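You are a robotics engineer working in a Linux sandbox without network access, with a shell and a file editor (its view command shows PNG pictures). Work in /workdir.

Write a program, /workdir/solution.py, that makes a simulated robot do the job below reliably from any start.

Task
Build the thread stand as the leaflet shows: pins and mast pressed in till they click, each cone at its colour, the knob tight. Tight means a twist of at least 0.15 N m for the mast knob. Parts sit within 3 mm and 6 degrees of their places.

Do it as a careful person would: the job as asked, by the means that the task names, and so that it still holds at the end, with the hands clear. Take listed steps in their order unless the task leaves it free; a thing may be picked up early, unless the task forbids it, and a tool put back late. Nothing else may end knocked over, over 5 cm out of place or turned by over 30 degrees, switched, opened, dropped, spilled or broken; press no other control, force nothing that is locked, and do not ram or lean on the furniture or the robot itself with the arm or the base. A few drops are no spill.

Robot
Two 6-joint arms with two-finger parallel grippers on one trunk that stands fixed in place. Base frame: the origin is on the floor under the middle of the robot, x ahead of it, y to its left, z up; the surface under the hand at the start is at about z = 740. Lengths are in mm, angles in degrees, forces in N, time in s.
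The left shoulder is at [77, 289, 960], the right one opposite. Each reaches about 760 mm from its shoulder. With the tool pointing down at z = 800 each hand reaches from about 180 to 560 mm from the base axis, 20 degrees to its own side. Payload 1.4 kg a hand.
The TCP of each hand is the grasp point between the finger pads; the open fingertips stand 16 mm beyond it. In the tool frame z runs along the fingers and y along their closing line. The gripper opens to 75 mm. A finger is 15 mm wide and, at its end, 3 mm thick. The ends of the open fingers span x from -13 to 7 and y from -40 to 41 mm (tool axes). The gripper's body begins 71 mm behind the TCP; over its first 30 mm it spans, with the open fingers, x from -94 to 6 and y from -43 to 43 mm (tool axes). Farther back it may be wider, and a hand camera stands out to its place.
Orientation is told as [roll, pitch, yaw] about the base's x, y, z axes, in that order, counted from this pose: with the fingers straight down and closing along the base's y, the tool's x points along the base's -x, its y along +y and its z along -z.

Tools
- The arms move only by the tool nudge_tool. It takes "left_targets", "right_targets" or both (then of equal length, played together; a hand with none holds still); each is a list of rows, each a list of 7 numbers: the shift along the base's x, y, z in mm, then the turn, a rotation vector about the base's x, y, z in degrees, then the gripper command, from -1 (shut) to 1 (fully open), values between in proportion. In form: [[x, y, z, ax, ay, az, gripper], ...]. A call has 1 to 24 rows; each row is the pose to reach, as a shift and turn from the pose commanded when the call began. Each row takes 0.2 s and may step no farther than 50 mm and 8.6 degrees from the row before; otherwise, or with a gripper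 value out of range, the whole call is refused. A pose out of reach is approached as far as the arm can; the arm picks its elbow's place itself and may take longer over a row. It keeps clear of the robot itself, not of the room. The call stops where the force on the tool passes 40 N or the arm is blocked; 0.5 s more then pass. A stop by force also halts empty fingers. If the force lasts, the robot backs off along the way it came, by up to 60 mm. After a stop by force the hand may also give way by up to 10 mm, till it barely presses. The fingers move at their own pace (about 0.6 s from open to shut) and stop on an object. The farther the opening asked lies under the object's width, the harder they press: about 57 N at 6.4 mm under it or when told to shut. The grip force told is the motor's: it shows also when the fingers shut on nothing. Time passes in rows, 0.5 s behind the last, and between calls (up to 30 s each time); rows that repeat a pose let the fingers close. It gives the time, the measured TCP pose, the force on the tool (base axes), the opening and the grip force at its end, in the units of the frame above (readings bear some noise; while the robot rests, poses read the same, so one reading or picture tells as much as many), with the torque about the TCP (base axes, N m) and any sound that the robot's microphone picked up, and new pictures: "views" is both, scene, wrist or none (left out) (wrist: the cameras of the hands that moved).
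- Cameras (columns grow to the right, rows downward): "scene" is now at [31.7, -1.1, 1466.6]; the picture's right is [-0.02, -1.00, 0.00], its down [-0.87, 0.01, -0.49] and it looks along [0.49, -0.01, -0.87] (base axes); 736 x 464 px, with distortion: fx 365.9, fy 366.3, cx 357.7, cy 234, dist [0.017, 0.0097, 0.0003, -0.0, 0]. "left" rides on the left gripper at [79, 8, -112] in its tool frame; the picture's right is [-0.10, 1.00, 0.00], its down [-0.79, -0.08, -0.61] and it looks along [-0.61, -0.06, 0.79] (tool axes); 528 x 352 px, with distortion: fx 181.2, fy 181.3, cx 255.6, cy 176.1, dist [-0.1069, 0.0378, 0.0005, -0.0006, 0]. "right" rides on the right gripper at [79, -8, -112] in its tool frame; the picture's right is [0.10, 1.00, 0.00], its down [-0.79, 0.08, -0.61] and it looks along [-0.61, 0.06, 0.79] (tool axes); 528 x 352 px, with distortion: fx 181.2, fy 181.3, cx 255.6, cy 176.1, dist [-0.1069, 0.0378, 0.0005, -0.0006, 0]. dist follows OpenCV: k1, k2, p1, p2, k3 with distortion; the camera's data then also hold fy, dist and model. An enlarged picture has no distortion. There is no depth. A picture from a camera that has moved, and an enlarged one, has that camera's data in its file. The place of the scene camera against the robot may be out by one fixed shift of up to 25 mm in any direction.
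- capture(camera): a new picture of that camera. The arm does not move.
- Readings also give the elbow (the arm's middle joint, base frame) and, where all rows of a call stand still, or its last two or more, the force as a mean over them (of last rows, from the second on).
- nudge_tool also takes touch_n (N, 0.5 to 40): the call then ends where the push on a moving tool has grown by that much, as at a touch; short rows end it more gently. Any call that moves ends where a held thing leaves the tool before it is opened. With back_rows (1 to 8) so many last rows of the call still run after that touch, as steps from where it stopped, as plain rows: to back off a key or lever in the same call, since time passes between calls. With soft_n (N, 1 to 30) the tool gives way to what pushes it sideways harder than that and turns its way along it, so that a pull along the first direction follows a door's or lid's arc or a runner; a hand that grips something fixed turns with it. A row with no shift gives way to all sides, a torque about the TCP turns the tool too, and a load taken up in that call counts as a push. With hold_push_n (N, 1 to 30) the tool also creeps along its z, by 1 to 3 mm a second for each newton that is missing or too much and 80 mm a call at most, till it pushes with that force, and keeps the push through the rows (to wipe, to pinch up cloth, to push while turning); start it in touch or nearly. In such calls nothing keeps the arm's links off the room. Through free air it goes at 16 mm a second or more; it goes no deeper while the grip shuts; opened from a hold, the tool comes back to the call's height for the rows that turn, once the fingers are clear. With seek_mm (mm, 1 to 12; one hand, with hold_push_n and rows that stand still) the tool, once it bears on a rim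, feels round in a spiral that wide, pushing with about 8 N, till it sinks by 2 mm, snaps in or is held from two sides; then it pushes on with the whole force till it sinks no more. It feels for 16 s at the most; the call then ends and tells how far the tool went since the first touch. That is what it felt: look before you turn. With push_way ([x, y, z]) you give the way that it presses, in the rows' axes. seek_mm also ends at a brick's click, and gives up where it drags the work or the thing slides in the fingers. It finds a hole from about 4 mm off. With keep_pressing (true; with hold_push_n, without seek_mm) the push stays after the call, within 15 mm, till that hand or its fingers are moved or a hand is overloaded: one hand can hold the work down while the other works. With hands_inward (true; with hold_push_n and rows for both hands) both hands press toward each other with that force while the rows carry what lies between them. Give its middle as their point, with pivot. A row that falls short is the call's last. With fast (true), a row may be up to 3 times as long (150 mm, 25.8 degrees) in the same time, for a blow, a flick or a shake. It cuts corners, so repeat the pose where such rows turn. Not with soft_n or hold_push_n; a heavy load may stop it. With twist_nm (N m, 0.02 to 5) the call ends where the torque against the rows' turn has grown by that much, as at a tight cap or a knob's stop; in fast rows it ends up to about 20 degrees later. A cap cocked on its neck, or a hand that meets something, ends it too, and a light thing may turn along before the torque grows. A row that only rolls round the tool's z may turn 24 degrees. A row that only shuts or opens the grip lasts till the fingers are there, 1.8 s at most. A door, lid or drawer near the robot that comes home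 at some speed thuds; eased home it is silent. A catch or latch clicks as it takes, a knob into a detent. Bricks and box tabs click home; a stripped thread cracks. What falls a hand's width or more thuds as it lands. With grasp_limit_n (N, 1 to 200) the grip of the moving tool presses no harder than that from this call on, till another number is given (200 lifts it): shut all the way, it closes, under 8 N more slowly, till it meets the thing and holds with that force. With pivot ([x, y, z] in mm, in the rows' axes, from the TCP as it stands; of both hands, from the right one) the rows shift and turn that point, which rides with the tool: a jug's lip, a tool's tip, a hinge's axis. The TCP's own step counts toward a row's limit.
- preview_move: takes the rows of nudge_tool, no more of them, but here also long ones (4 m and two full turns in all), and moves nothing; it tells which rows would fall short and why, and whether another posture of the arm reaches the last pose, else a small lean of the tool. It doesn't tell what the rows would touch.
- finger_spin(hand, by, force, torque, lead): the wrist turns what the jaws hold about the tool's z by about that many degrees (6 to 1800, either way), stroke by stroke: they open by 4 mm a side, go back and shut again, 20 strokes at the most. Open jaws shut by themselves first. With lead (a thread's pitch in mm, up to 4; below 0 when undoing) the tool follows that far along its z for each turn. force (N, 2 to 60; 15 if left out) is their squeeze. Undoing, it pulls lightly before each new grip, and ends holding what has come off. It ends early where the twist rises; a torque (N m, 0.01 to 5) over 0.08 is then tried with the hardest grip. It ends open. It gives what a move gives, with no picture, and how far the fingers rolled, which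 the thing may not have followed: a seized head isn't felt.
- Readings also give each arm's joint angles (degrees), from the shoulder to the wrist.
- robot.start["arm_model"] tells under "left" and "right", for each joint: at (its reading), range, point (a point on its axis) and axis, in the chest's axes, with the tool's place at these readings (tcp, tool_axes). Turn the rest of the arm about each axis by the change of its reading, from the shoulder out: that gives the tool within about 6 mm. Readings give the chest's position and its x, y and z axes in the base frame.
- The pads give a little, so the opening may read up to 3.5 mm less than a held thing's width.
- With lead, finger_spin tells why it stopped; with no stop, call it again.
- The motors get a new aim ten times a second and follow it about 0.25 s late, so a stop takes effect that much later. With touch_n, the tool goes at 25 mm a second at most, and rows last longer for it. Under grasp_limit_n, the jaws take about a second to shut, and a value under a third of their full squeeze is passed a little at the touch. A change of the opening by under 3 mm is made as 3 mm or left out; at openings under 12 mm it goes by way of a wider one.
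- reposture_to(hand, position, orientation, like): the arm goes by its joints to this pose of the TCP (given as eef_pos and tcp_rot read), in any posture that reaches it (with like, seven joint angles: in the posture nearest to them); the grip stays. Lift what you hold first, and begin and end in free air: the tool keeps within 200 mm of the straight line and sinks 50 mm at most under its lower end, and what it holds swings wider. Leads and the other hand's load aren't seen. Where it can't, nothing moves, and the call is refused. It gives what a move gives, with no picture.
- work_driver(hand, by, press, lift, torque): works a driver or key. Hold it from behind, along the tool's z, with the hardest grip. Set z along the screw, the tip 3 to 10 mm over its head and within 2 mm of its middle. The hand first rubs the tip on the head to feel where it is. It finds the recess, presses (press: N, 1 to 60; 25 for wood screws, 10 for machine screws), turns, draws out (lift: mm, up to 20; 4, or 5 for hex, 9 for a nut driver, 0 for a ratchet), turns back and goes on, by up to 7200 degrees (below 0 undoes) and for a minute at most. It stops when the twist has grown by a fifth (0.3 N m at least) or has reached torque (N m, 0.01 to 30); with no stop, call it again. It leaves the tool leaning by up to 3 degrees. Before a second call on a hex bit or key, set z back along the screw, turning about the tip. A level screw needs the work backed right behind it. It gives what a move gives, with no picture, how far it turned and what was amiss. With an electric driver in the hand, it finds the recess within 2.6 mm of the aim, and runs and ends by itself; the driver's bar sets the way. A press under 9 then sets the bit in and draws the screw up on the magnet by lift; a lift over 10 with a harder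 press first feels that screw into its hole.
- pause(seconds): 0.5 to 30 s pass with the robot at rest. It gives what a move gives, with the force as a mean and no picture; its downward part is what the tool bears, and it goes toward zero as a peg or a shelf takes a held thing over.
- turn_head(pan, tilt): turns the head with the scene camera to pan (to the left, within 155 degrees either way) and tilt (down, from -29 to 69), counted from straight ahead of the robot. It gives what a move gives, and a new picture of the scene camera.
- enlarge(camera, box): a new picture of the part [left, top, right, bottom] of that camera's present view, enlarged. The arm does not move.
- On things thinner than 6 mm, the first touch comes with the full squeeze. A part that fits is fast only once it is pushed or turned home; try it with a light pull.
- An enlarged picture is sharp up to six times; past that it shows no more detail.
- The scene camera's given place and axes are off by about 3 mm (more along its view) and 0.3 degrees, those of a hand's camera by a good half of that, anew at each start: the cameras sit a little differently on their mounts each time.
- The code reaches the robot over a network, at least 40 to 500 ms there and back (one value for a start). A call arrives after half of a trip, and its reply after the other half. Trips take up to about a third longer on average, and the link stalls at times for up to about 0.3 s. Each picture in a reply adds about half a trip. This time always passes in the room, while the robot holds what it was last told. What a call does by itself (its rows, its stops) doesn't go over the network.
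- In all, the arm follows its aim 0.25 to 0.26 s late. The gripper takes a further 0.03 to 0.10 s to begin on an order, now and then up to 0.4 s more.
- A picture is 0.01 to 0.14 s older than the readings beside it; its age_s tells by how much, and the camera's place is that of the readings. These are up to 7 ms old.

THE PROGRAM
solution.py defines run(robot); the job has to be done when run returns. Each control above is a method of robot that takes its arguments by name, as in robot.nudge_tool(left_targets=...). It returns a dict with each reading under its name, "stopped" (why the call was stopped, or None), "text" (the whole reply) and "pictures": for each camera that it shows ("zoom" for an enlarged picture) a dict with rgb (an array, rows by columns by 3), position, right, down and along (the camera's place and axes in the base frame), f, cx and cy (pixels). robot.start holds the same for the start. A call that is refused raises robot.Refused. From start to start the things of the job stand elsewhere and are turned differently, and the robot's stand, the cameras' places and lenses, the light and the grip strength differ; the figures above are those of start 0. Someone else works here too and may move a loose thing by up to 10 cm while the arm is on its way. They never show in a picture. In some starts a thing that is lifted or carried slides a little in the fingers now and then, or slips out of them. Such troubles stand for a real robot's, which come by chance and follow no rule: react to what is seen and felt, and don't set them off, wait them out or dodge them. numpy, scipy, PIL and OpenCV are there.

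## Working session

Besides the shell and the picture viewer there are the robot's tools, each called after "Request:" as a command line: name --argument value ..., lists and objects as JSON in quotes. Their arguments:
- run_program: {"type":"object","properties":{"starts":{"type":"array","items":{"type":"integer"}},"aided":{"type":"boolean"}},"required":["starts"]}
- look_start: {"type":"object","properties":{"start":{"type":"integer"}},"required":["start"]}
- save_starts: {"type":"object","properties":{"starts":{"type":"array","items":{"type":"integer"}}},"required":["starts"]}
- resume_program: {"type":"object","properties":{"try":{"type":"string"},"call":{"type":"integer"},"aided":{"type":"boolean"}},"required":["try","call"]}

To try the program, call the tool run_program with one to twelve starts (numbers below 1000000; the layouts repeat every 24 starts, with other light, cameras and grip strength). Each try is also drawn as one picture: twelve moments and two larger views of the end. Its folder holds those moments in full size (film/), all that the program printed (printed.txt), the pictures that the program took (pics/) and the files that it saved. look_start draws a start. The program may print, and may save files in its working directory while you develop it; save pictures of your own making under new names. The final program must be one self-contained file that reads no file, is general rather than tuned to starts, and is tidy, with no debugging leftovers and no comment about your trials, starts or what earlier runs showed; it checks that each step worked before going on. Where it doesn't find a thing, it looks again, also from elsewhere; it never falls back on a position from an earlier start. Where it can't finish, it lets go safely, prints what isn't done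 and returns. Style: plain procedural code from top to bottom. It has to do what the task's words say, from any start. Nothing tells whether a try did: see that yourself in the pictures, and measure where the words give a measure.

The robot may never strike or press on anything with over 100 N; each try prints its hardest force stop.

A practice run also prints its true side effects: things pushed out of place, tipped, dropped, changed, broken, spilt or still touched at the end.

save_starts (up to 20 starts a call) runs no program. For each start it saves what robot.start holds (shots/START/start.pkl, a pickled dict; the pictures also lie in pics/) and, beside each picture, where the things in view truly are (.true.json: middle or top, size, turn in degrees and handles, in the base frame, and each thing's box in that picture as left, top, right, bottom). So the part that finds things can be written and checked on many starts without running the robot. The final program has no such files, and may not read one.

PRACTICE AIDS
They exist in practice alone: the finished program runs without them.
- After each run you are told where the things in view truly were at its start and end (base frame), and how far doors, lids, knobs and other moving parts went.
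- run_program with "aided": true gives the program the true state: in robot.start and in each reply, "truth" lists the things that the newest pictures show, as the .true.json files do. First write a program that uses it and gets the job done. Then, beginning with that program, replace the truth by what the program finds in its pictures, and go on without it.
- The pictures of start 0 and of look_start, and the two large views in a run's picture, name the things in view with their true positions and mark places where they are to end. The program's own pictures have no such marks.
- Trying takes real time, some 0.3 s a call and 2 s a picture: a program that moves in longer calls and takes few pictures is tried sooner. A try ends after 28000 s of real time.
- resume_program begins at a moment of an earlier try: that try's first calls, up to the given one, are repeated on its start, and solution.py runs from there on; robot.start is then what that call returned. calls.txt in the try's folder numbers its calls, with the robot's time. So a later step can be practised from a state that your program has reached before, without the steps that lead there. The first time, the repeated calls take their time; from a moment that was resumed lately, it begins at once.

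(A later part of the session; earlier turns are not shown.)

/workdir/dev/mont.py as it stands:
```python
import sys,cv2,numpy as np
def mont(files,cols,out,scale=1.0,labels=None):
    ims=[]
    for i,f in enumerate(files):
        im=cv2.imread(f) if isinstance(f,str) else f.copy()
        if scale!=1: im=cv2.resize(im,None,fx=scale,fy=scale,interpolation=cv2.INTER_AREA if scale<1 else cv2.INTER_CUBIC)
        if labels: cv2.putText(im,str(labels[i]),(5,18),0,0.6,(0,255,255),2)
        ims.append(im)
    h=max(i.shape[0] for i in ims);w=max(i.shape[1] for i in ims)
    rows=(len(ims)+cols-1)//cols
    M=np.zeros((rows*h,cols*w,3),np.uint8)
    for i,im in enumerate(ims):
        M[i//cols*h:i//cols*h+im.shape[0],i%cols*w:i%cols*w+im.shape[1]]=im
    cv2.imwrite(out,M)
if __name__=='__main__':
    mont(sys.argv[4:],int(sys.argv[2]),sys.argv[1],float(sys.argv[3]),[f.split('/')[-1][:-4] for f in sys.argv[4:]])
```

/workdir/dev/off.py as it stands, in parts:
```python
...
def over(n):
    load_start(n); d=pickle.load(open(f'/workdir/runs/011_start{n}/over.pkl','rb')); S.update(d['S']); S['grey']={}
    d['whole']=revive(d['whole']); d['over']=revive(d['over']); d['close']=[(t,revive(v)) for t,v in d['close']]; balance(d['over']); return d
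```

```bash
cd /workdir; cat dev/src/60_parts.py; cat dev/x_common.py; cat dev/off.py
```

```text
# ---------------------------------------------------------------- finding the parts

# Hue, saturation and brightness, each from .. to, where the mat counts as a grey of .25.
TINTS = {
    'yellow': ((38, 62, .68, 1, .15, 9), (42, 62, .45, 1, .15, 9)), 'green': ((90, 150, .24, 1, .1, 9),),
    'red': ((-18, 13, .4, 1, .12, 9),), 'blue': ((200, 240, .24, 1, .12, 9),),
    'knob': ((12, 33, .66, 1, .22, 9), (12, 38, .66, 1, .6, 9), (12, 29, .5, 1, .4, 9)),
    'bar': ((138, 195, .11, .5, .1, 9),), 'disc': ((-40, 320, 0, .17, .37, .72),),
    'holder': ((-40, 320, 0, .27, .31, 9),), 'pin': ((-40, 320, 0, .62, .08, .75),),
    'mast': ((-40, 320, 0, .62, .08, .75),), 'rack': ((26, 46, .3, .75, .16, 9),),
    'block': ((26, 46, .3, .75, .16, 9),), 'leaflet': ((-40, 320, 0, .22, .42, 9),),
}

# The ways in which a thing can rest, as turns from upright.
STANDING, HEADSTAND = (0, 0, 0), (180, 0, 0)
RESTS = {
    'pin': (STANDING, (0, 90, 0)), 'disc': (STANDING,), 'holder': (STANDING, (0, 98.2, 0), HEADSTAND),
    'cone': (STANDING, (0, 95.3, 0)), 'mast': (STANDING, (0, 90, 0), (69.28, 69.28, 69.28)), 'bar': (STANDING,),
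    'knob': (STANDING, HEADSTAND, (0, 90, 0)), 'rack': (STANDING,), 'block': (STANDING,),
    'leaflet': ((0, 30, 0),),
}
STEEL = ('pin', 'mast')
FIXTURES = ('leaflet', 'rack', 'block')
PEDESTAL, SOCKET = 8., 12.


def tint_of(thing):
    return thing.get('colour', thing['kind'])


def on_mat(points, margin=0.):
    x, y, _ = np.moveaxis((points - S['base'][0]) @ S['base'][1], -1, 0)
    return (np.abs(x + 70.15) < 174.15 - margin) & (np.abs(y) < 374 - margin)


def ground(points, width=0.):
    """The height of what a thing of that half width would rest on at points: the base, the mat or the table."""
    x, y, _ = np.moveaxis((points - S['base'][0]) @ S['base'][1], -1, 0)
    on_deck = (np.abs(x + 9.5) < 45.5) & (np.abs(y) < 158)
    return np.where(on_deck, DECK, np.where(on_mat(points, -width), MAT, TABLE))


def fixture(kind):
    return next(thing for thing in S['fixed'] if thing['kind'] == kind)


def resting_pose(kind, axes, spot):
    """The pose of a thing with its middle over a spot and its lowest point as high as that."""
    middle = axes[:, 2] * height_of(kind) / 2
    return spot - [middle[0], middle[1], (hull_points(kind) @ axes[2]).min()], axes


def is_upright(thing):
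    return thing['pose'][1][2, 2] > .9


def sample(image, view, points):
    pixels = project(view, points).astype(np.float32).reshape(-1, points.shape[-2], 2)
    values = [cv2.remap(image, pixels[k:k + 30000], None, cv2.INTER_LINEAR) for k in range(0, len(pixels), 30000)]
    return np.concatenate(values).reshape(points.shape[:-1] + image.shape[2:])


def balance(view):
    """Takes the mat's colour as this camera's grey."""
    spots = np.array([on_base(x, y, MAT - DECK)[0] for x in range(-230, 100, 15) for y in range(-360, 361, 15)])
    spots = spots[in_view(view, spots)]
    spots = spots[~hidden(view, spots)]
    if len(spots) > 60:
        S['grey'][view['camera']] = np.median(sample(view['image'], view, spots), 0)


def tint_map(view, tint):
    if 'hsv' not in view:
        view['even'] = (view['image'] * .25 / S['grey'][view['camera']]).astype(np.float32)
        view['hsv'] = cv2.cvtColor(view['even'], cv2.COLOR_RGB2HSV)
        view['hsv'][..., 0] = (view['hsv'][..., 0] + 40) % 360 - 40
    masks = [cv2.inRange(view['hsv'], np.float32(limits[::2]), np.float32(limits[1::2])) for limits in TINTS[tint]]
    return (np.max(masks, 0) > 0).astype(np.float32)


def silhouette(thing, eye, count):
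    """Points round a thing as it shows from a place, the way out of it at each, and which lie on a cone's card."""
    points = hull_of(thing)
    sight = unit(middle_of(thing) - eye)
    local = (points - eye) @ swing(-UP, sight)
    flat = -1000 * local[:, :2] / local[:, 2:]
    ring = cv2.convexHull(flat.astype(np.float32), returnPoints=False).ravel()
    ring = np.r_[ring, ring[0]]
    way = np.r_[0, np.cumsum(np.linalg.norm(np.diff(flat[ring], axis=0), axis=1))]
    at = np.interp((np.arange(count) + .5) / count * way[-1], way, np.arange(len(ring)))
    start, end = points[ring[at.astype(int)]], points[ring[at.astype(int) + 1]]
    rim = start + (at % 1)[:, None] * (end - start)
    out = np.cross(end - start, sight)
    out *= (np.sign(((rim - middle_of(thing)) * out).sum(1)) / np.linalg.norm(out, axis=1))[:, None]
    heights = (rim - thing['pose'][0]) @ thing['pose'][1][:, 2]
    return rim, out, (thing['kind'] == 'cone') & ((heights < 3) | (heights > 76.5))


def likeness(view, tinted, kind, rim, out, card, step):
    """How well each point of a silhouette fits: the thing's tint inside, and something else outside."""
    inner, outer = sample(tinted, view, rim - 1.3 * step * out), sample(tinted, view, rim + step * out)
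    change = sample(view['even'], view, rim - step * out) - sample(view['even'], view, rim + step * out)
    edge = np.minimum(np.linalg.norm(change, axis=-1) / .12, 1)
    if kind in STEEL:
        return inner * edge
    return np.where(card, edge * (1 - outer) * inner.mean(-1, keepdims=True) ** .5,
                    inner * (.2 + .5 * edge + .3 * (1 - outer)))


def ends_agree(view, thing):
    """Whether the end that a round thing shows looks as it should: that tells which way it stands."""
    eye = (view['pose'][0] - thing['pose'][0]) @ thing['pose'][1]
    top, height = eye[2] > 0, height_of(thing['kind'])
    rings = {('cone', True): ((75.5, 14, 1), (86, 3, 0)), ('cone', False): ((0, 18, 0), (0, 7, 0)),
             ('knob', True): ((height, 1, 1),), ('knob', False): ((0, 1, 0), (0, 8, 1))}.get((thing['kind'], top))
    if rings is None or abs(unit(eye)[2]) < .25:
        return 1.
    tinted = tint_map(view, tint_of(thing))
    shares = [sample(tinted, view, placed(ring_edge(z * UP, radius, 12), thing['pose'])[:, :3]).mean() for z, radius, _ in rings]
    return float(np.mean([min(1, 1.6 * (share if ring[2] else 1 - share)) for share, ring in zip(shares, rings)]))


def evidence(view, thing):
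    """How well a view bears a thing's pose out, from 0 to 1; None where too little of it shows."""
    rim, out, card = silhouette(thing, view['pose'][0], 60)
    keep = in_view(view, rim, 3)
    keep[keep] = ~hidden(view, rim[keep] - 1.5 * out[keep], [thing])
    if keep.sum() < 16:
        return None
    step = max(1.2, 1.3 * length(middle_of(thing) - view['pose'][0]) / view['f'])
    tinted = tint_map(view, tint_of(thing))
    return float(likeness(view, tinted, thing['kind'], rim[keep], out[keep], card[keep], step).mean())


def fit_thing(thing, views, spread, reach):
    """Fits a thing's pose to the first view and, allowing for a small shift of each, to the others.

    The spread is that of its place and turn along the room's axes, the reach that of the search in mm.
    Returns the pose and the share of its outline that lies on edges.
    """
    kind, pose = thing['kind'], thing['pose']
    middle, axis = middle_of(thing), pose[1][:, 2]
    scale = min(length(middle - view['pose'][0]) / view['f'] for view in views)

    def outcome(x):
        turned = turn(x[3:6] - (x[3:6] @ axis) * axis * is_round(kind))
        return middle + x[:3] + turned @ (pose[0] - middle), turned @ pose[1]

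    def scenes(x):
        shifts = np.r_[0, 0, 0, x[6:]].reshape(-1, 3)
        return [(view, placed(edges, outcome(x)), shifted(view['pose'], shift))
                for view, edges, shift in zip(views, models, shifts)]

    prior = np.diag(np.r_[spread, [1.] * (3 * len(views) - 3)] ** 2)
    x, share = None, 0.
    for reaches in (np.geomspace(max(reach / scale, 2.5), 2.5, 5), (2.5, 1.5)):
        now = thing if x is None else dict(thing, pose=outcome(x))
        models = [outline(now, view['pose'][0], max(1.5, 2 * scale, size_of(kind) / 20)) for view in views]
        models = [edges[visible(view, placed(edges, now['pose']), [thing])] for view, edges in zip(views, models)]
        x, _, share, _ = fit_edges(scenes, prior, reaches, x)
    return outcome(x), share


def resting_spread(thing, shift):
    turns = not (is_round(thing['kind']) and abs(thing['pose'][1][2, 2]) > .9)
    return np.array([shift, shift, .2, .3, .3, 60 * shift / size_of(thing['kind']) if turns else .1])


def unexplained(view, thing):
    """Marks the pixels that show neither the leaflet nor one of the other parts."""
    mask = np.ones(view['rgb'].shape[:2], np.float32)
    for known in standing_things([thing]):
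        if known['kind'] not in ('mat', 'cleats', 'base', 'rack', 'block') and in_view(view, hull_of(known), -200).all():
            cv2.fillConvexPoly(mask, cv2.convexHull(project(view, hull_of(known)).round().astype(np.int32)), 0)
    return mask


def resting_axes(kind, rest):
    if kind == 'leaflet':
        yaws = np.arange(-24, 25, 2.)
    elif kind in FIXTURES or (kind != 'bar' and rest in (STANDING, HEADSTAND)):
        yaws = [0.]
    else:
        yaws = np.arange(0, 180 if kind == 'bar' else 360, min(250 / size_of(kind), 15))
    return [S['base'][1] @ about_z(yaw) @ turn(rest) for yaw in yaws]


def sockets(kind):
    """Where the foot of a pin or of the mast can be while it stands: in its holder or in the base."""
    stand = fixture('rack' if kind == 'pin' else 'block')['pose']
    spots = [on_base(0, y, z)[0] for y in (PIN_HOLES if kind == 'pin' else (0,)) for z in (-SOCKET, 5 - SOCKET)]
    if stand is not None:
        spots += [stand[0] + y * stand[1][:, 1] for y in (np.arange(-75, 76) if kind == 'pin' else (0,))]
    return np.array(spots)


def candidates(view, thing, rests, lift):
    """The likeliest poses of a thing in a view, best first and well apart."""
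    kind, eye = thing['kind'], view['pose'][0]
    pace = 7. if kind == 'leaflet' else 2.5
    free = unexplained(view, thing)
    tinted = tint_map(view, tint_of(thing)) * free
    blur = 1.2 * pace * view['f'] / length(S['base'][0] - eye)
    near = cv2.GaussianBlur(tinted, (0, 0), blur) + .2 * cv2.GaussianBlur(1 - free, (0, 0), blur)
    if kind in STEEL:
        detail = np.abs(view['even'] - cv2.GaussianBlur(view['even'], (0, 0), blur)).sum(2)
        near *= cv2.GaussianBlur(detail, (0, 0), blur) > .03
    x, y = np.meshgrid(np.arange(-340, 300, pace), np.arange(-560, 560, pace))
    grid = np.stack([x.ravel(), y.ravel(), 0 * x.ravel()], 1) @ S['base'][1].T + S['base'][0]
    grid[:, 2] = TABLE if kind == 'leaflet' else ground(grid, .8 * SHAPES[kind][0][3]) + lift * on_mat(grid)
    found = []
    for rest in rests:
        spots = grid[grid[:, 2] == MAT] if kind in ('rack', 'block') else grid
        if kind in STEEL and rest == STANDING:
            spots = sockets(kind)
        else:
            middle = middle_of(dict(kind=kind, pose=resting_pose(kind, turn(rest), np.zeros(3))))
            spots = spots[sample(near, view, (spots + middle)[:, None])[:, 0] > .25]
        spots = spots[in_view(view, spots + [0, 0, 10])]
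        cells = spots[:, 0] // 110 * 100 + spots[:, 1] // 110
        for cell in np.unique(cells):
            here = spots[cells == cell]
            for axes in resting_axes(kind, rest):
                rim, out, card = silhouette(dict(kind=kind, pose=resting_pose(kind, axes, here.mean(0))), eye, 36)
                rims = rim + (here - here.mean(0))[:, None]
                shown = sample(free, view, rims - pace * out)
                scores = (likeness(view, tinted, kind, rims, out, card, .8 * pace) * shown).sum(1) / (.7 * shown + .3).sum(1)
                for _ in range(3 if kind == 'pin' else 1):
                    best = scores.argmax()
                    found.append((scores[best], rest, resting_pose(kind, axes, here[best])))
                    scores[np.linalg.norm(here - here[best], axis=1) < 20] = 0
    chosen = []
    for score, rest, pose in sorted(found, key=lambda entry: -entry[0]):
        if score > .3 and not any(rest == r and length(pose[0] - p[0]) < 15 for r, p in chosen):
            chosen.append((rest, pose))
    return [pose for _, pose in chosen[:6]]


def search(view, thing, rests=None, lift=0.):
    """Looks for a thing all over a view; returns how sure the find is, from 0 to about 1."""
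    best = (0., None)
    for pose in candidates(view, thing, rests or RESTS[thing['kind']], lift):
        thing['pose'] = pose
        play = 8. if thing['kind'] == 'leaflet' else .6 if thing['kind'] in STEEL and is_upright(thing) else 3.
        thing['pose'], share = fit_thing(thing, [view], resting_spread(thing, play), 1.4 * play + 1)
        score = (evidence(view, thing) or 0) + .4 * (share - .8) - .4 * (1 - ends_agree(view, thing))
        note('candidate', thing, score, share)  #DEV
        if score > max(best[0], .5):
            best = (score, thing['pose'])
    thing['pose'] = best[1]
    return best[0]
def begin(robot):
    S.clear(); S.update(robot=Spy(robot), reading=robot.start, fixed=[], parts=[]); start_arms()
    T={'left':(np.array([230,500,1000.]),leaning(45,0)),'right':(np.array([200,-530,1010.]),leaning(-55,0))}
    for h in HANDS:
        p,R=tool(h); move(h,(np.array([p[0]-20,p[1],1000]),R),T[h])
    S['park']=T
    find_base(); log('base',S['base'][0],turn_of(S['base'][1]),S['head_error'],S['labels'])
    b=[t for t in robot.start['truth'] if t['name']=='thread guide bar'][0]['centre']
    S['true_base']=(np.array([b[0]+170,b[1]-10,769.]),EYE3)
def from_truth(p): return compose(compose(S['base'],inverse(S['true_base'])),(np.array(p,float),EYE3))
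def facing(hand,p): return heading(p-shoulder(hand))
def calibrate(hand):
    for d,dy,tilt in (((-170,0,190),0,15),((-130,60,130),-25,30),((-120,-60,120),25,35)):
        p=on_base(*d)[0]; p[1]-=side_of(hand)*50
        move(hand,(p,leaning(facing(hand,p)+dy,tilt)),rest=2); locate(hand)
    log('errors',S[hand]['errors'])
def above(pose,h): return shifted(pose,h*UP)
def down_way(hand):
    return [float(v) for v in reading(hand)[1]@tool(hand)[1].T@-UP]
"""offline harness: from off import *"""
import sys,glob,pickle,os
sys.path.insert(0,'/workdir/dev')
from mont import mont
for f in ['/workdir/dev/src/10_head.py','/workdir/dev/src/05_dev.py']+sorted(glob.glob('/workdir/dev/src/[2-9]*.py')):
    exec(compile(open(f).read(),f,'exec'))
def log(*a): print(*a)
class Fake:
    def __init__(s,start): s.start=start
def load_start(n):
    st=pickle.load(open(f'/workdir/shots/{n%24}/start.pkl','rb'))
    S.clear(); S.update(robot=Fake(st),reading=st,fixed=[],parts=[],head_error=np.zeros(6)); start_arms(); return st
def survey(n):
    load_start(n); d=pickle.load(open(f'/workdir/runs/006_start{n}/survey.pkl','rb'))
    b=[t for t in d['truth'] if t['name']=='thread guide bar'][0]['centre']; S['true_base']=(np.array([b[0]+170,b[1]-10,769.]),EYE3)
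    S['head']=d['scene']; vs=[view_of(p,'scene') for p in d['tiles']+d['close']]
    whole=view_of(d['scene'],'scene')
    S['base']=spot_base(whole); fit_base([whole],(10,10,3,15,.1,.1),(7,5,4,3,2,2))
    for v in vs: v['pose']=displaced(camera_pose(v),S['head_error'])
    S['labels']=('yellow','green','red','blue')
    sh=fit_base(vs[:8],(5,5,1,8,.25,.25),(8,6,4,3,2,1.5),S['labels'])
    for v in vs+[whole]: v['pose']=displaced(camera_pose(v),S['head_error'])
    S['marks']=placed(base_edges(S['labels']),S['base'])
    S['fixed']=[dict(kind='mat',pose=on_base(-70,0,TABLE-DECK)),dict(kind='cleats',pose=on_base(-9.5,0,MAT-DECK)),dict(kind='base',pose=on_base(-9.5,0,MAT-DECK))]
    return d,vs,whole
def from_truth(p): return compose(compose(S['base'],inverse(S['true_base'])),(np.array(p,float),EYE3))
def draw(view,*sets,box=None,k=1):
    im=np.ascontiguousarray(view['rgb'][:,:,::-1]); o=np.zeros(2)
    if box is not None:
        px=project(view,box); o=np.maximum(px.min(0)-12,0).astype(int); e=(px.max(0)+12).astype(int); im=im[o[1]:e[1],o[0]:e[0]]
        k=min(520/im.shape[0],600/im.shape[1])
    im=cv2.resize(im,None,fx=k,fy=k,interpolation=cv2.INTER_CUBIC)
    for i,e in enumerate(sets):
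        for p in project(view,e[:,:3]): cv2.circle(im,tuple(np.round(np.clip((p-o+.5)*k-.5,-999,9999)).astype(int)),1,[(255,0,255),(0,255,0),(0,0,255)][i%3],-1)
    return im
def revive(v):
    v=dict(v); v['image']=cv2.GaussianBlur(v['rgb'].astype(np.float32)/255,(0,0),.6); return v
def over(n):
    load_start(n); d=pickle.load(open(f'/workdir/runs/011_start{n}/over.pkl','rb')); S.update(d['S']); S['grey']={}
    d['whole']=revive(d['whole']); d['over']=revive(d['over']); d['close']=[(t,revive(v)) for t,v in d['close']]; balance(d['over']); return d
```

```bash
cd /workdir; cat dev/x1.py; cat dev/x3.py; cat dev/d5.py; ls runs; ls shots/0 shots/0/pics; cat dev/mont.py
```

```text
def run(robot):
    begin(robot); h='right'; calibrate(h)
    for k in (0,1):
        pin=on_base(55,-212.5-45*k,-18); tilt=(45,40)[k]
        g=(pin[0]+62*UP,leaning(facing(h,pin[0]),tilt))
        set_opening(h,30)
        move(h,above(g,75),above(g,35),rest=2); locate(h); state(h,'pre',above(g,35))
        move(h,g,shift=15,rest=2); state(h,'at',g); settle(h,g); state(h,'settled',g); locate(h); state(h,'seen',g); settle(h,g)
        dump('grasp',close_up(h,[g[0]+30*UP,g[0]-50*UP])); dump('graspS',close_up('scene',[g[0]+30*UP,g[0]-60*UP]))
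        set_opening(h,0); state(h,'shut',g)
        inh=compose(inverse(tool(h)),pin); inh[0][1]=0
        move(h,above(g,15),above(g,50),shift=10); state(h,'lifted')
        hole=on_base(0,PIN_HOLES[k+1+k])
        t=(hole[0]+62*UP,leaning(facing(h,hole[0]),tilt))
        t=shifted(t,hole[0]-compose(t,inh)[0])
        move(h,above(t,60),above(t,25),rest=2); locate(h)
        move(h,above(t,4),shift=10,rest=2); state(h,'over',above(t,4)); settle(h,above(t,4),point=inh[0]); state(h,'settled',above(t,4))
        v=locate(h); state(h,'seen',above(t,4)); settle(h,above(t,4),point=inh[0]); state(h,'settled',above(t,4))
        e=placed(np.vstack([ring_edge(np.array([0,0,z]),4,10) for z in (0,20,40,82)]),compose(tool(h),inh))
        dump('over',close_up(h,[hole[0]+70*UP,hole[0]-10*UP]),S['marks'],e); dump('overS',close_up('scene',[hole[0]+90*UP,hole[0]-10*UP]),S['marks'],e)
        if k==0:
            r=move(h,above(t,-14),shift=3,touch_n=6); state(h,'touch',t)
            dump('in',close_up(h,[hole[0]+70*UP,hole[0]-10*UP]),S['marks'])
        r=send(h,[S[h]['command']]*3,hold_push_n=25,seek_mm=4,push_way=down_way(h)); state(h,'seek',t)
        dump('in',close_up(h,[hole[0]+70*UP,hole[0]-10*UP]),S['marks'])
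        set_opening(h,30); state(h,'open',t)
        move(h,above(tool(h),80),shift=20)
    move(h,(np.array([400,-200,990.]),leaning(0,20)))
    e=np.vstack([placed(np.vstack([ring_edge(np.array([0,0,z]),r,10) for z,r in ((12,4),(82,1.5))]),on_base(0,y,-12)) for y in PIN_HOLES])
    dump('end',close_up('scene',e[:,:3]),e)
def run(robot):
    begin(robot); S['grey']={}
    strip=lambda v:{k:x for k,x in v.items() if k not in('image','hsv','even')}
    out=dict(S={k:S[k] for k in('base','head_error','labels','true_base','marks','fixed','head')},truth=S['truth'],close=[])
    out['whole']=strip(enlarged('scene'))
    v=close_up('scene',[on_base(x,y,-20)[0] for x in(-300,230) for y in(-480,480)],0); out['over']=strip(v); balance(v)
    for t in S['truth']:
        if t['name'].endswith(('cone','holder')): out['close'].append((t,strip(close_up('scene',from_truth(t['centre'])[0],70))))
    out['close'].append(('mast',strip(close_up('scene',[on_base(-190,-310,z)[0] for z in(-18,160)],25))))
    out['close'].append(('pins',strip(close_up('scene',[on_base(55,y,z)[0] for z in(-18,64) for y in(-212,-348)],25))))
    k=dict(kind='knob',pose=None)
    if search(v,k): out['close'].append(('knob',strip(close_up('scene',middle_of(k),60))))
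    pickle.dump(out,open('over.pkl','wb'))
from off import *
import time
ims=[]
def desc(p,T,sc):
    k=p['kind']
    if not sc: return f'{tint_of(p)[:3]} LOST'
    m=middle_of(p); t,c=min(T,key=lambda e:length(e[1]-m)); tl=round(np.degrees(np.arccos(p['pose'][1][2,2])))
    if k=='pin': c=min([on_base(55,-212.5-45*j,23)[0] for j in range(4)],key=lambda c:length(c-m)); t=dict(name='pin',tilt=0)
    if k=='mast': c=on_base(-190,-310,70.2)[0]; t=dict(name='mast',tilt=0)
    return f"{tint_of(p)[:3]} {sc:.2f} "+(f"e{length(m-c):.0f}"+(' TILT' if abs(tl-t['tilt'])>5 else '') if k in t['name'] else f't{tl}')
for n in map(int,sys.argv[1:]):
    d=over(n); V=d['over']
    S['fixed']+=[dict(kind=k,pose=None) for k in FIXTURES]
    S['parts']=[dict(kind='cone',colour=c,pose=None) for c in COLOURS]+[dict(kind=k,pose=None) for k in ['knob','bar']+['disc']*4+['mast']+['pin']*4+['holder']*4]
    T=[(t,from_truth(t['centre'])[0]) for t in d['truth']]; E=[]; o=[]; t0=time.time()
    for p in S['fixed'][3:]+S['parts']:
        k=p['kind']
        sc=search(d['whole'] if k=='leaflet' else V,p,(STANDING,) if k in STEEL else None,PEDESTAL if k in('disc','bar') else 0)
        o.append(desc(p,T,sc))
    print(n,round(time.time()-t0),'s;',', '.join(o)); o=[]
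    for t,v in d['close']:
        if isinstance(t,dict):
            k=t['name'].split()[-1]; ps=[p for p in S['parts'] if p['kind']==k and tint_of(p) in t['name']]
            p=min(ps,key=lambda p:length(middle_of(p)-from_truth(t['centre'])[0]) if p['pose'] else 30)
        else: p=[p for p in S['parts'] if p['kind']==t.rstrip('s')][0]; k=p['kind']
        sc=search(v,p,(STANDING,) if k in STEEL else None); o.append(desc(p,T,sc))
        if sc and (k=='knob' or sc<.8): e=placed(outline(p,v['pose'][0],3),p['pose']); ims.append(draw(v,e,box=e[:,:3]))
    print('    close:',', '.join(o))
mont(ims,7,'a.png',.4)
003_start5
004_start5
005_start5
006_start1
006_start13
006_start14
006_start20
006_start4
006_start7
007_start10
007_start27
007_start7
008_start5
009_start5
010_start10
010_start5
011_start1
011_start14
011_start15
011_start17
011_start19
011_start20
011_start21
011_start7
shots/0:
pics
start.pkl

shots/0/pics:
000_left.json
000_left.png
000_left.true.json
000_right.json
000_right.png
000_right.true.json
000_scene.json
000_scene.png
000_scene.true.json
import sys,cv2,numpy as np
def mont(files,cols,out,scale=1.0,labels=None):
    ims=[]
    for i,f in enumerate(files):
        im=cv2.imread(f) if isinstance(f,str) else f.copy()
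        if scale!=1: im=cv2.resize(im,None,fx=scale,fy=scale,interpolation=cv2.INTER_AREA if scale<1 else cv2.INTER_CUBIC)
        if labels: cv2.putText(im,str(labels[i]),(5,18),0,0.6,(0,255,255),2)
        ims.append(im)
    h=max(i.shape[0] for i in ims);w=max(i.shape[1] for i in ims)
    rows=(len(ims)+cols-1)//cols
    M=np.zeros((rows*h,cols*w,3),np.uint8)
    for i,im in enumerate(ims):
        M[i//cols*h:i//cols*h+im.shape[0],i%cols*w:i%cols*w+im.shape[1]]=im
    cv2.imwrite(out,M)
if __name__=='__main__':
    mont(sys.argv[4:],int(sys.argv[2]),sys.argv[1],float(sys.argv[3]),[f.split('/')[-1][:-4] for f in sys.argv[4:]])
```

View /workdir/start0/pics/000_scene.png

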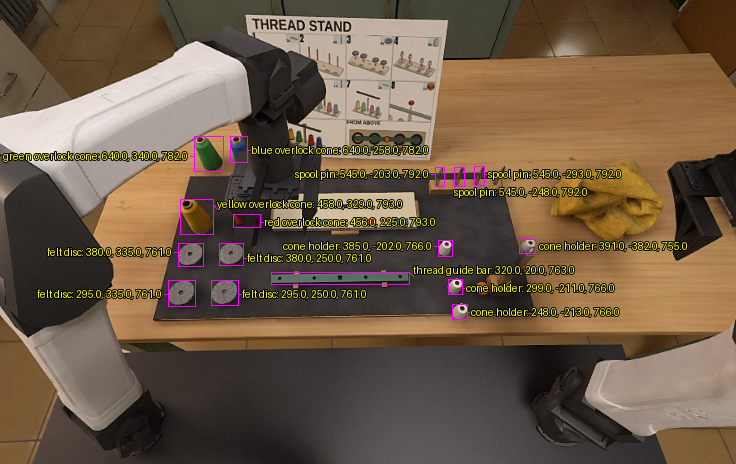

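```bash
cd /workdir/dev; cat > /tmp/a.py <<'E'
from off import *
ims=[]
for n in (1,15,17,19):
    d=over(n); ims.append(d['over']['rgb'][:,:,::-1])
mont(ims,2,'a.png',1)
E
cp /tmp/a.py q.py; python3 q.py; ls /workdir/runs/00[345]_start5 /workdir/runs/003_start5/pics | head -60; ls /workdir/pics
```

```text
/workdir/runs/003_start5:
calls.txt
film
film.png
pics
printed.txt
solution.py

/workdir/runs/003_start5/pics:
000_left.json
000_left.png
000_right.json
000_right.png
000_scene.json
000_scene.png
001_zoom.json
001_zoom.png
002_zoom.json
002_zoom.png
003_zoom.json
003_zoom.png
004_zoom.json
004_zoom.png
005_zoom.json
005_zoom.png
006_zoom.json
006_zoom.png
007_zoom.json
007_zoom.png
008_zoom.json
008_zoom.png
009_zoom.json
009_zoom.png

/workdir/runs/004_start5:
pics

/workdir/runs/005_start5:
calls.txt
film
film.png
log.pkl
pics
printed.txt
solution.py
```

View /workdir/dev/a.png

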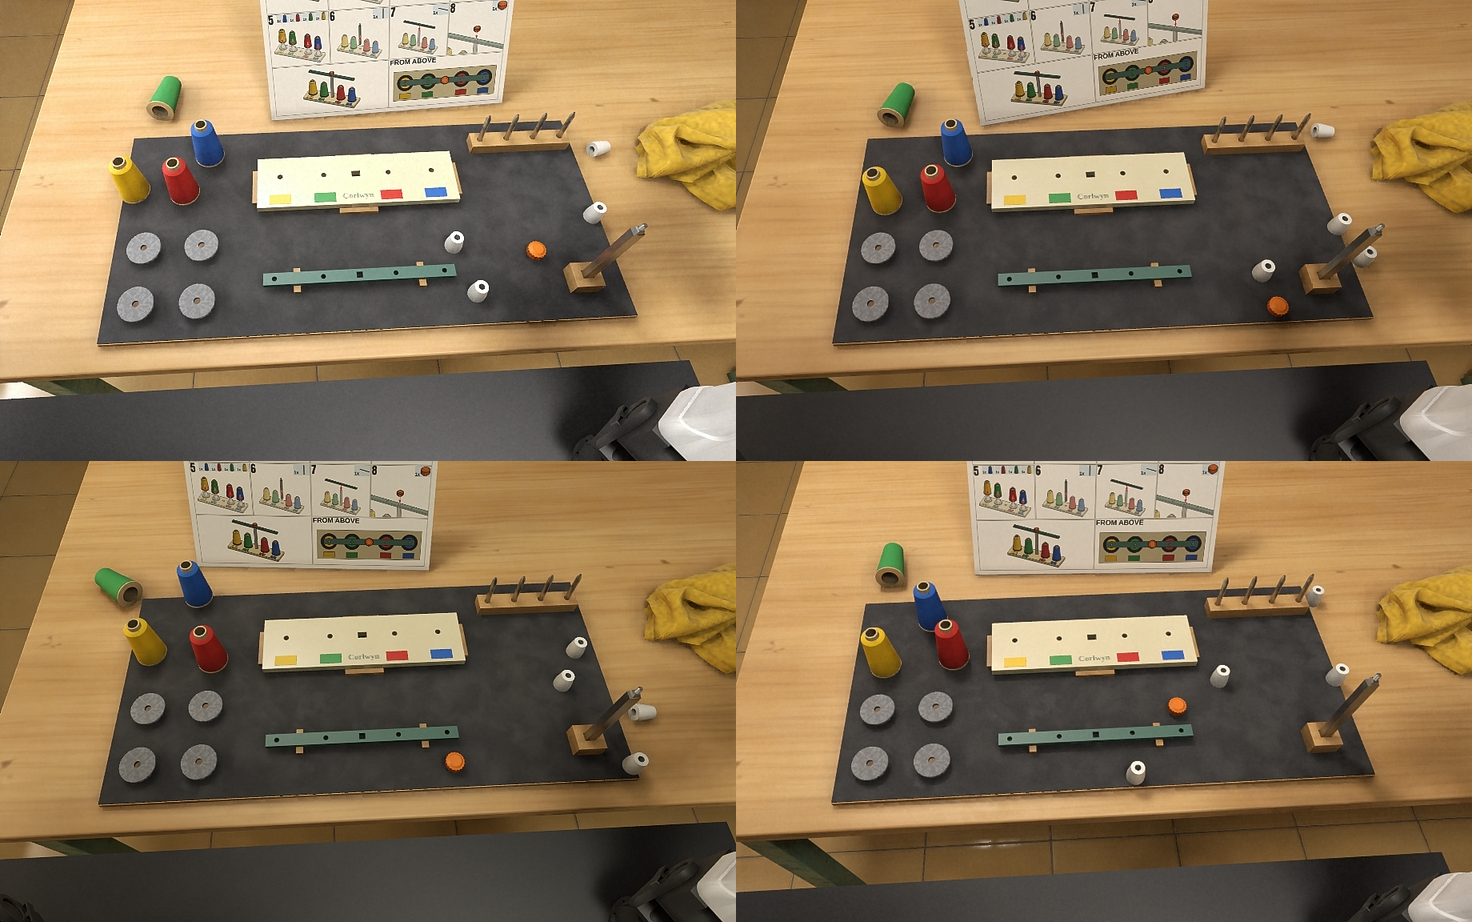

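```bash
cd /workdir/dev; cat tab.py; python3 - <<'E'
import json
d=json.load(open('/workdir/shots/1/pics/000_scene.true.json'))
L=d if isinstance(d,list) else d.get('things',d)
for t in L[:40]:
    if 'green' in str(t) or 'holder' in str(t): print(t)
E
cat > q.py <<'E'
from off import *
import json
for n in range(24):
    T={}
    for c in ('scene','left','right'):
        d=json.load(open(f'/workdir/shots/{n}/pics/000_{c}.true.json')); L=d if isinstance(d,list) else d.get('things',d)
        for t in L: T[(t['name'],tuple(t['centre']))]=t
    b=[t for t in T.values() if 'bar' in t['name']][0]['centre']; o=np.array([b[0]+170,b[1]-10,769])
    print(n,o[:2],len(T),' '.join(f"{t['name'][0] if 'cone'==t['name'][-4:] else 'h'}({t['centre'][0]-o[0]:.0f},{t['centre'][1]-o[1]:.0f}{',L' if t.get('tilt',0)>30 else ''})" for t in T.values() if 'holder' in t['name'] or 'green' in t['name']or 'blue' in t['name']))
E
python3 q.py
```

```text
import json,pickle,numpy as np,glob
for s in range(24):
    d=pickle.load(open(f'shots/{s}/start.pkl','rb'))
    T={}
    for c in ['scene','left','right']:
        for t in json.load(open(f'shots/{s}/pics/000_{c}.true.json'))['things']:
            T[(t['name'],tuple(t['centre']))]=t
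    p=d['pictures']['scene']
    print('==',s,'L',d['left_eef_pos'],d['left_tcp_rot'],'R',d['right_eef_pos'],d['right_tcp_rot'],'head',d['head pan, tilt'],'cam',p['position'],p['f'],'chest',d['chest position'], 'wf',d['pictures']['left']['f'],d['pictures']['right']['f'])
    for k,t in sorted(T.items()):
        if s<2 or t['tilt']>1 or t['name'] in('thread guide bar',) or t['name'] not in ('felt disc','spool pin','cone holder') and 'cone' not in t['name']:
            print('  ',{a:b for a,b in t.items() if a!='box'})
{'name': 'cone holder', 'centre': [288.0, -245.0, 766.0], 'size': [25.0, 25.0, 30.0], 'yaw': 75.0, 'tilt': 0, 'foot_top_z': [751.0, 781.0], 'box': [451, 246, 464, 258]}
{'name': 'cone holder', 'centre': [364.0, -226.0, 766.0], 'size': [25.0, 25.0, 30.0], 'yaw': 79.0, 'tilt': 0, 'foot_top_z': [751.0, 781.0], 'box': [442, 220, 453, 232]}
{'name': 'green overlock cone', 'centre': [683.0, 235.0, 758.0], 'size': [48.0, 48.0, 85.0], 'yaw': -101.0, 'tilt': 95, 'foot_top_z': [723.0, 793.0], 'box': [284, 116, 305, 143]}
{'name': 'cone holder', 'centre': [402.0, -452.0, 766.0], 'size': [25.0, 25.0, 30.0], 'yaw': -120.0, 'tilt': 0, 'foot_top_z': [751.0, 781.0], 'box': [523, 211, 539, 223]}
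{'name': 'cone holder', 'centre': [531.0, -511.0, 751.0], 'size': [25.0, 25.0, 30.0], 'yaw': 33.0, 'tilt': 98, 'foot_top_z': [733.0, 769.0], 'box': [533, 176, 548, 185]}
0 [490.  10.] 16 h(-105,-212) h(-99,-392) g(150,330) h(-191,-221) h(-242,-223) b(150,248)
1 [490. -90.] 16 h(-202,-155) h(-126,-136) g(193,325,L) h(-88,-362) h(41,-421,L) b(60,240)
2 [540.  10.] 16 h(-237,-111) h(-259,-177) g(147,288) h(-111,-360) h(-235,-243) b(37,259)
3 [ 490. -140.] 16 h(-97,25) h(-82,-275) g(159,332) h(-242,-345) h(-208,-45) b(52,265)
4 [540. -40.] 16 h(-257,-409,L) h(-231,-82) g(55,351) h(-192,-200) h(-131,-345) b(181,274,L)
5 [540.  10.] 16 h(-94,-134) h(-54,-328) g(151,293) h(-85,40) h(-230,-342) b(72,226)
6 [ 490. -140.] 16 h(-86,-29) h(-191,-159) g(80,348) h(-87,-270) h(-270,-9,L) b(60,240)
7 [590. -40.] 16 h(-24,-412,L) h(-231,-143) g(84,346) h(-125,35) h(-263,-211) b(76,243)
8 [540. -90.] 16 h(-99,-17) h(-235,-32) g(60,325) h(-271,-287,L) h(-176,-193) b(75,247)
9 [ 490. -140.] 16 h(-237,-241) h(-274,-175,L) g(134,293) h(-174,-167) h(-210,6) b(48,261)
10 [490. 110.] 16 h(109,-389) h(-152,-224) g(43,341) h(-136,105) h(-75,-276) b(45,203)
11 [490. -90.] 16 h(-215,-33) h(-234,-366) g(65,368) h(-167,-272) h(-83,-372) b(64,204)
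12 [490. -90.] 16 h(-114,-330) h(98,-388) g(60,359) h(-228,-109) h(-235,-4) b(152,307)
13 [440.  60.] 16 h(-65,-228) h(-142,-176) g(101,360) h(-106,-327) h(-53,-289) b(72,218)
14 [490. 110.] 16 h(-42,-411,L) h(-111,-372) g(62,308) h(-261,70) h(-157,-253) b(136,256)
15 [490. -90.] 16 h(-155,-394) h(-174,-234) g(178,325,L) h(82,-415,L) h(-105,-370) b(61,216)
16 [540. -90.] 16 h(-85,68) h(-220,-64) g(64,361) h(-144,-317) h(-234,-16) b(157,269)
17 [490. -40.] 16 h(-38,-340) h(-147,-414,L) g(132,424,L) h(-95,-304) h(-227,-368) b(103,277)
18 [490. -40.] 16 h(-52,-372) h(-103,-67) g(134,314) h(-37,-218) h(-269,-199,L) b(81,125)
19 [540. -90.] 16 h(-229,-40) h(-81,-189) g(191,337,L) h(-88,-368) h(77,-389) b(61,257)
20 [490. -90.] 16 h(-204,-363) h(66,-418,L) g(73,337) h(-118,-412,L) h(-119,-58) b(149,301)
21 [540. -90.] 16 h(2,-426,L) h(-116,-116) g(135,329) h(-265,-323) h(-116,-211) b(79,153)
22 [490.  10.] 16 h(-101,-394,L) h(-71,-269) g(140,352) h(-95,-122) h(-225,-118) b(139,254)
23 [540. -90.] 16 h(-262,-193) h(-129,-95) g(60,325) h(66,-447,L) h(-193,-270) b(60,240)
```

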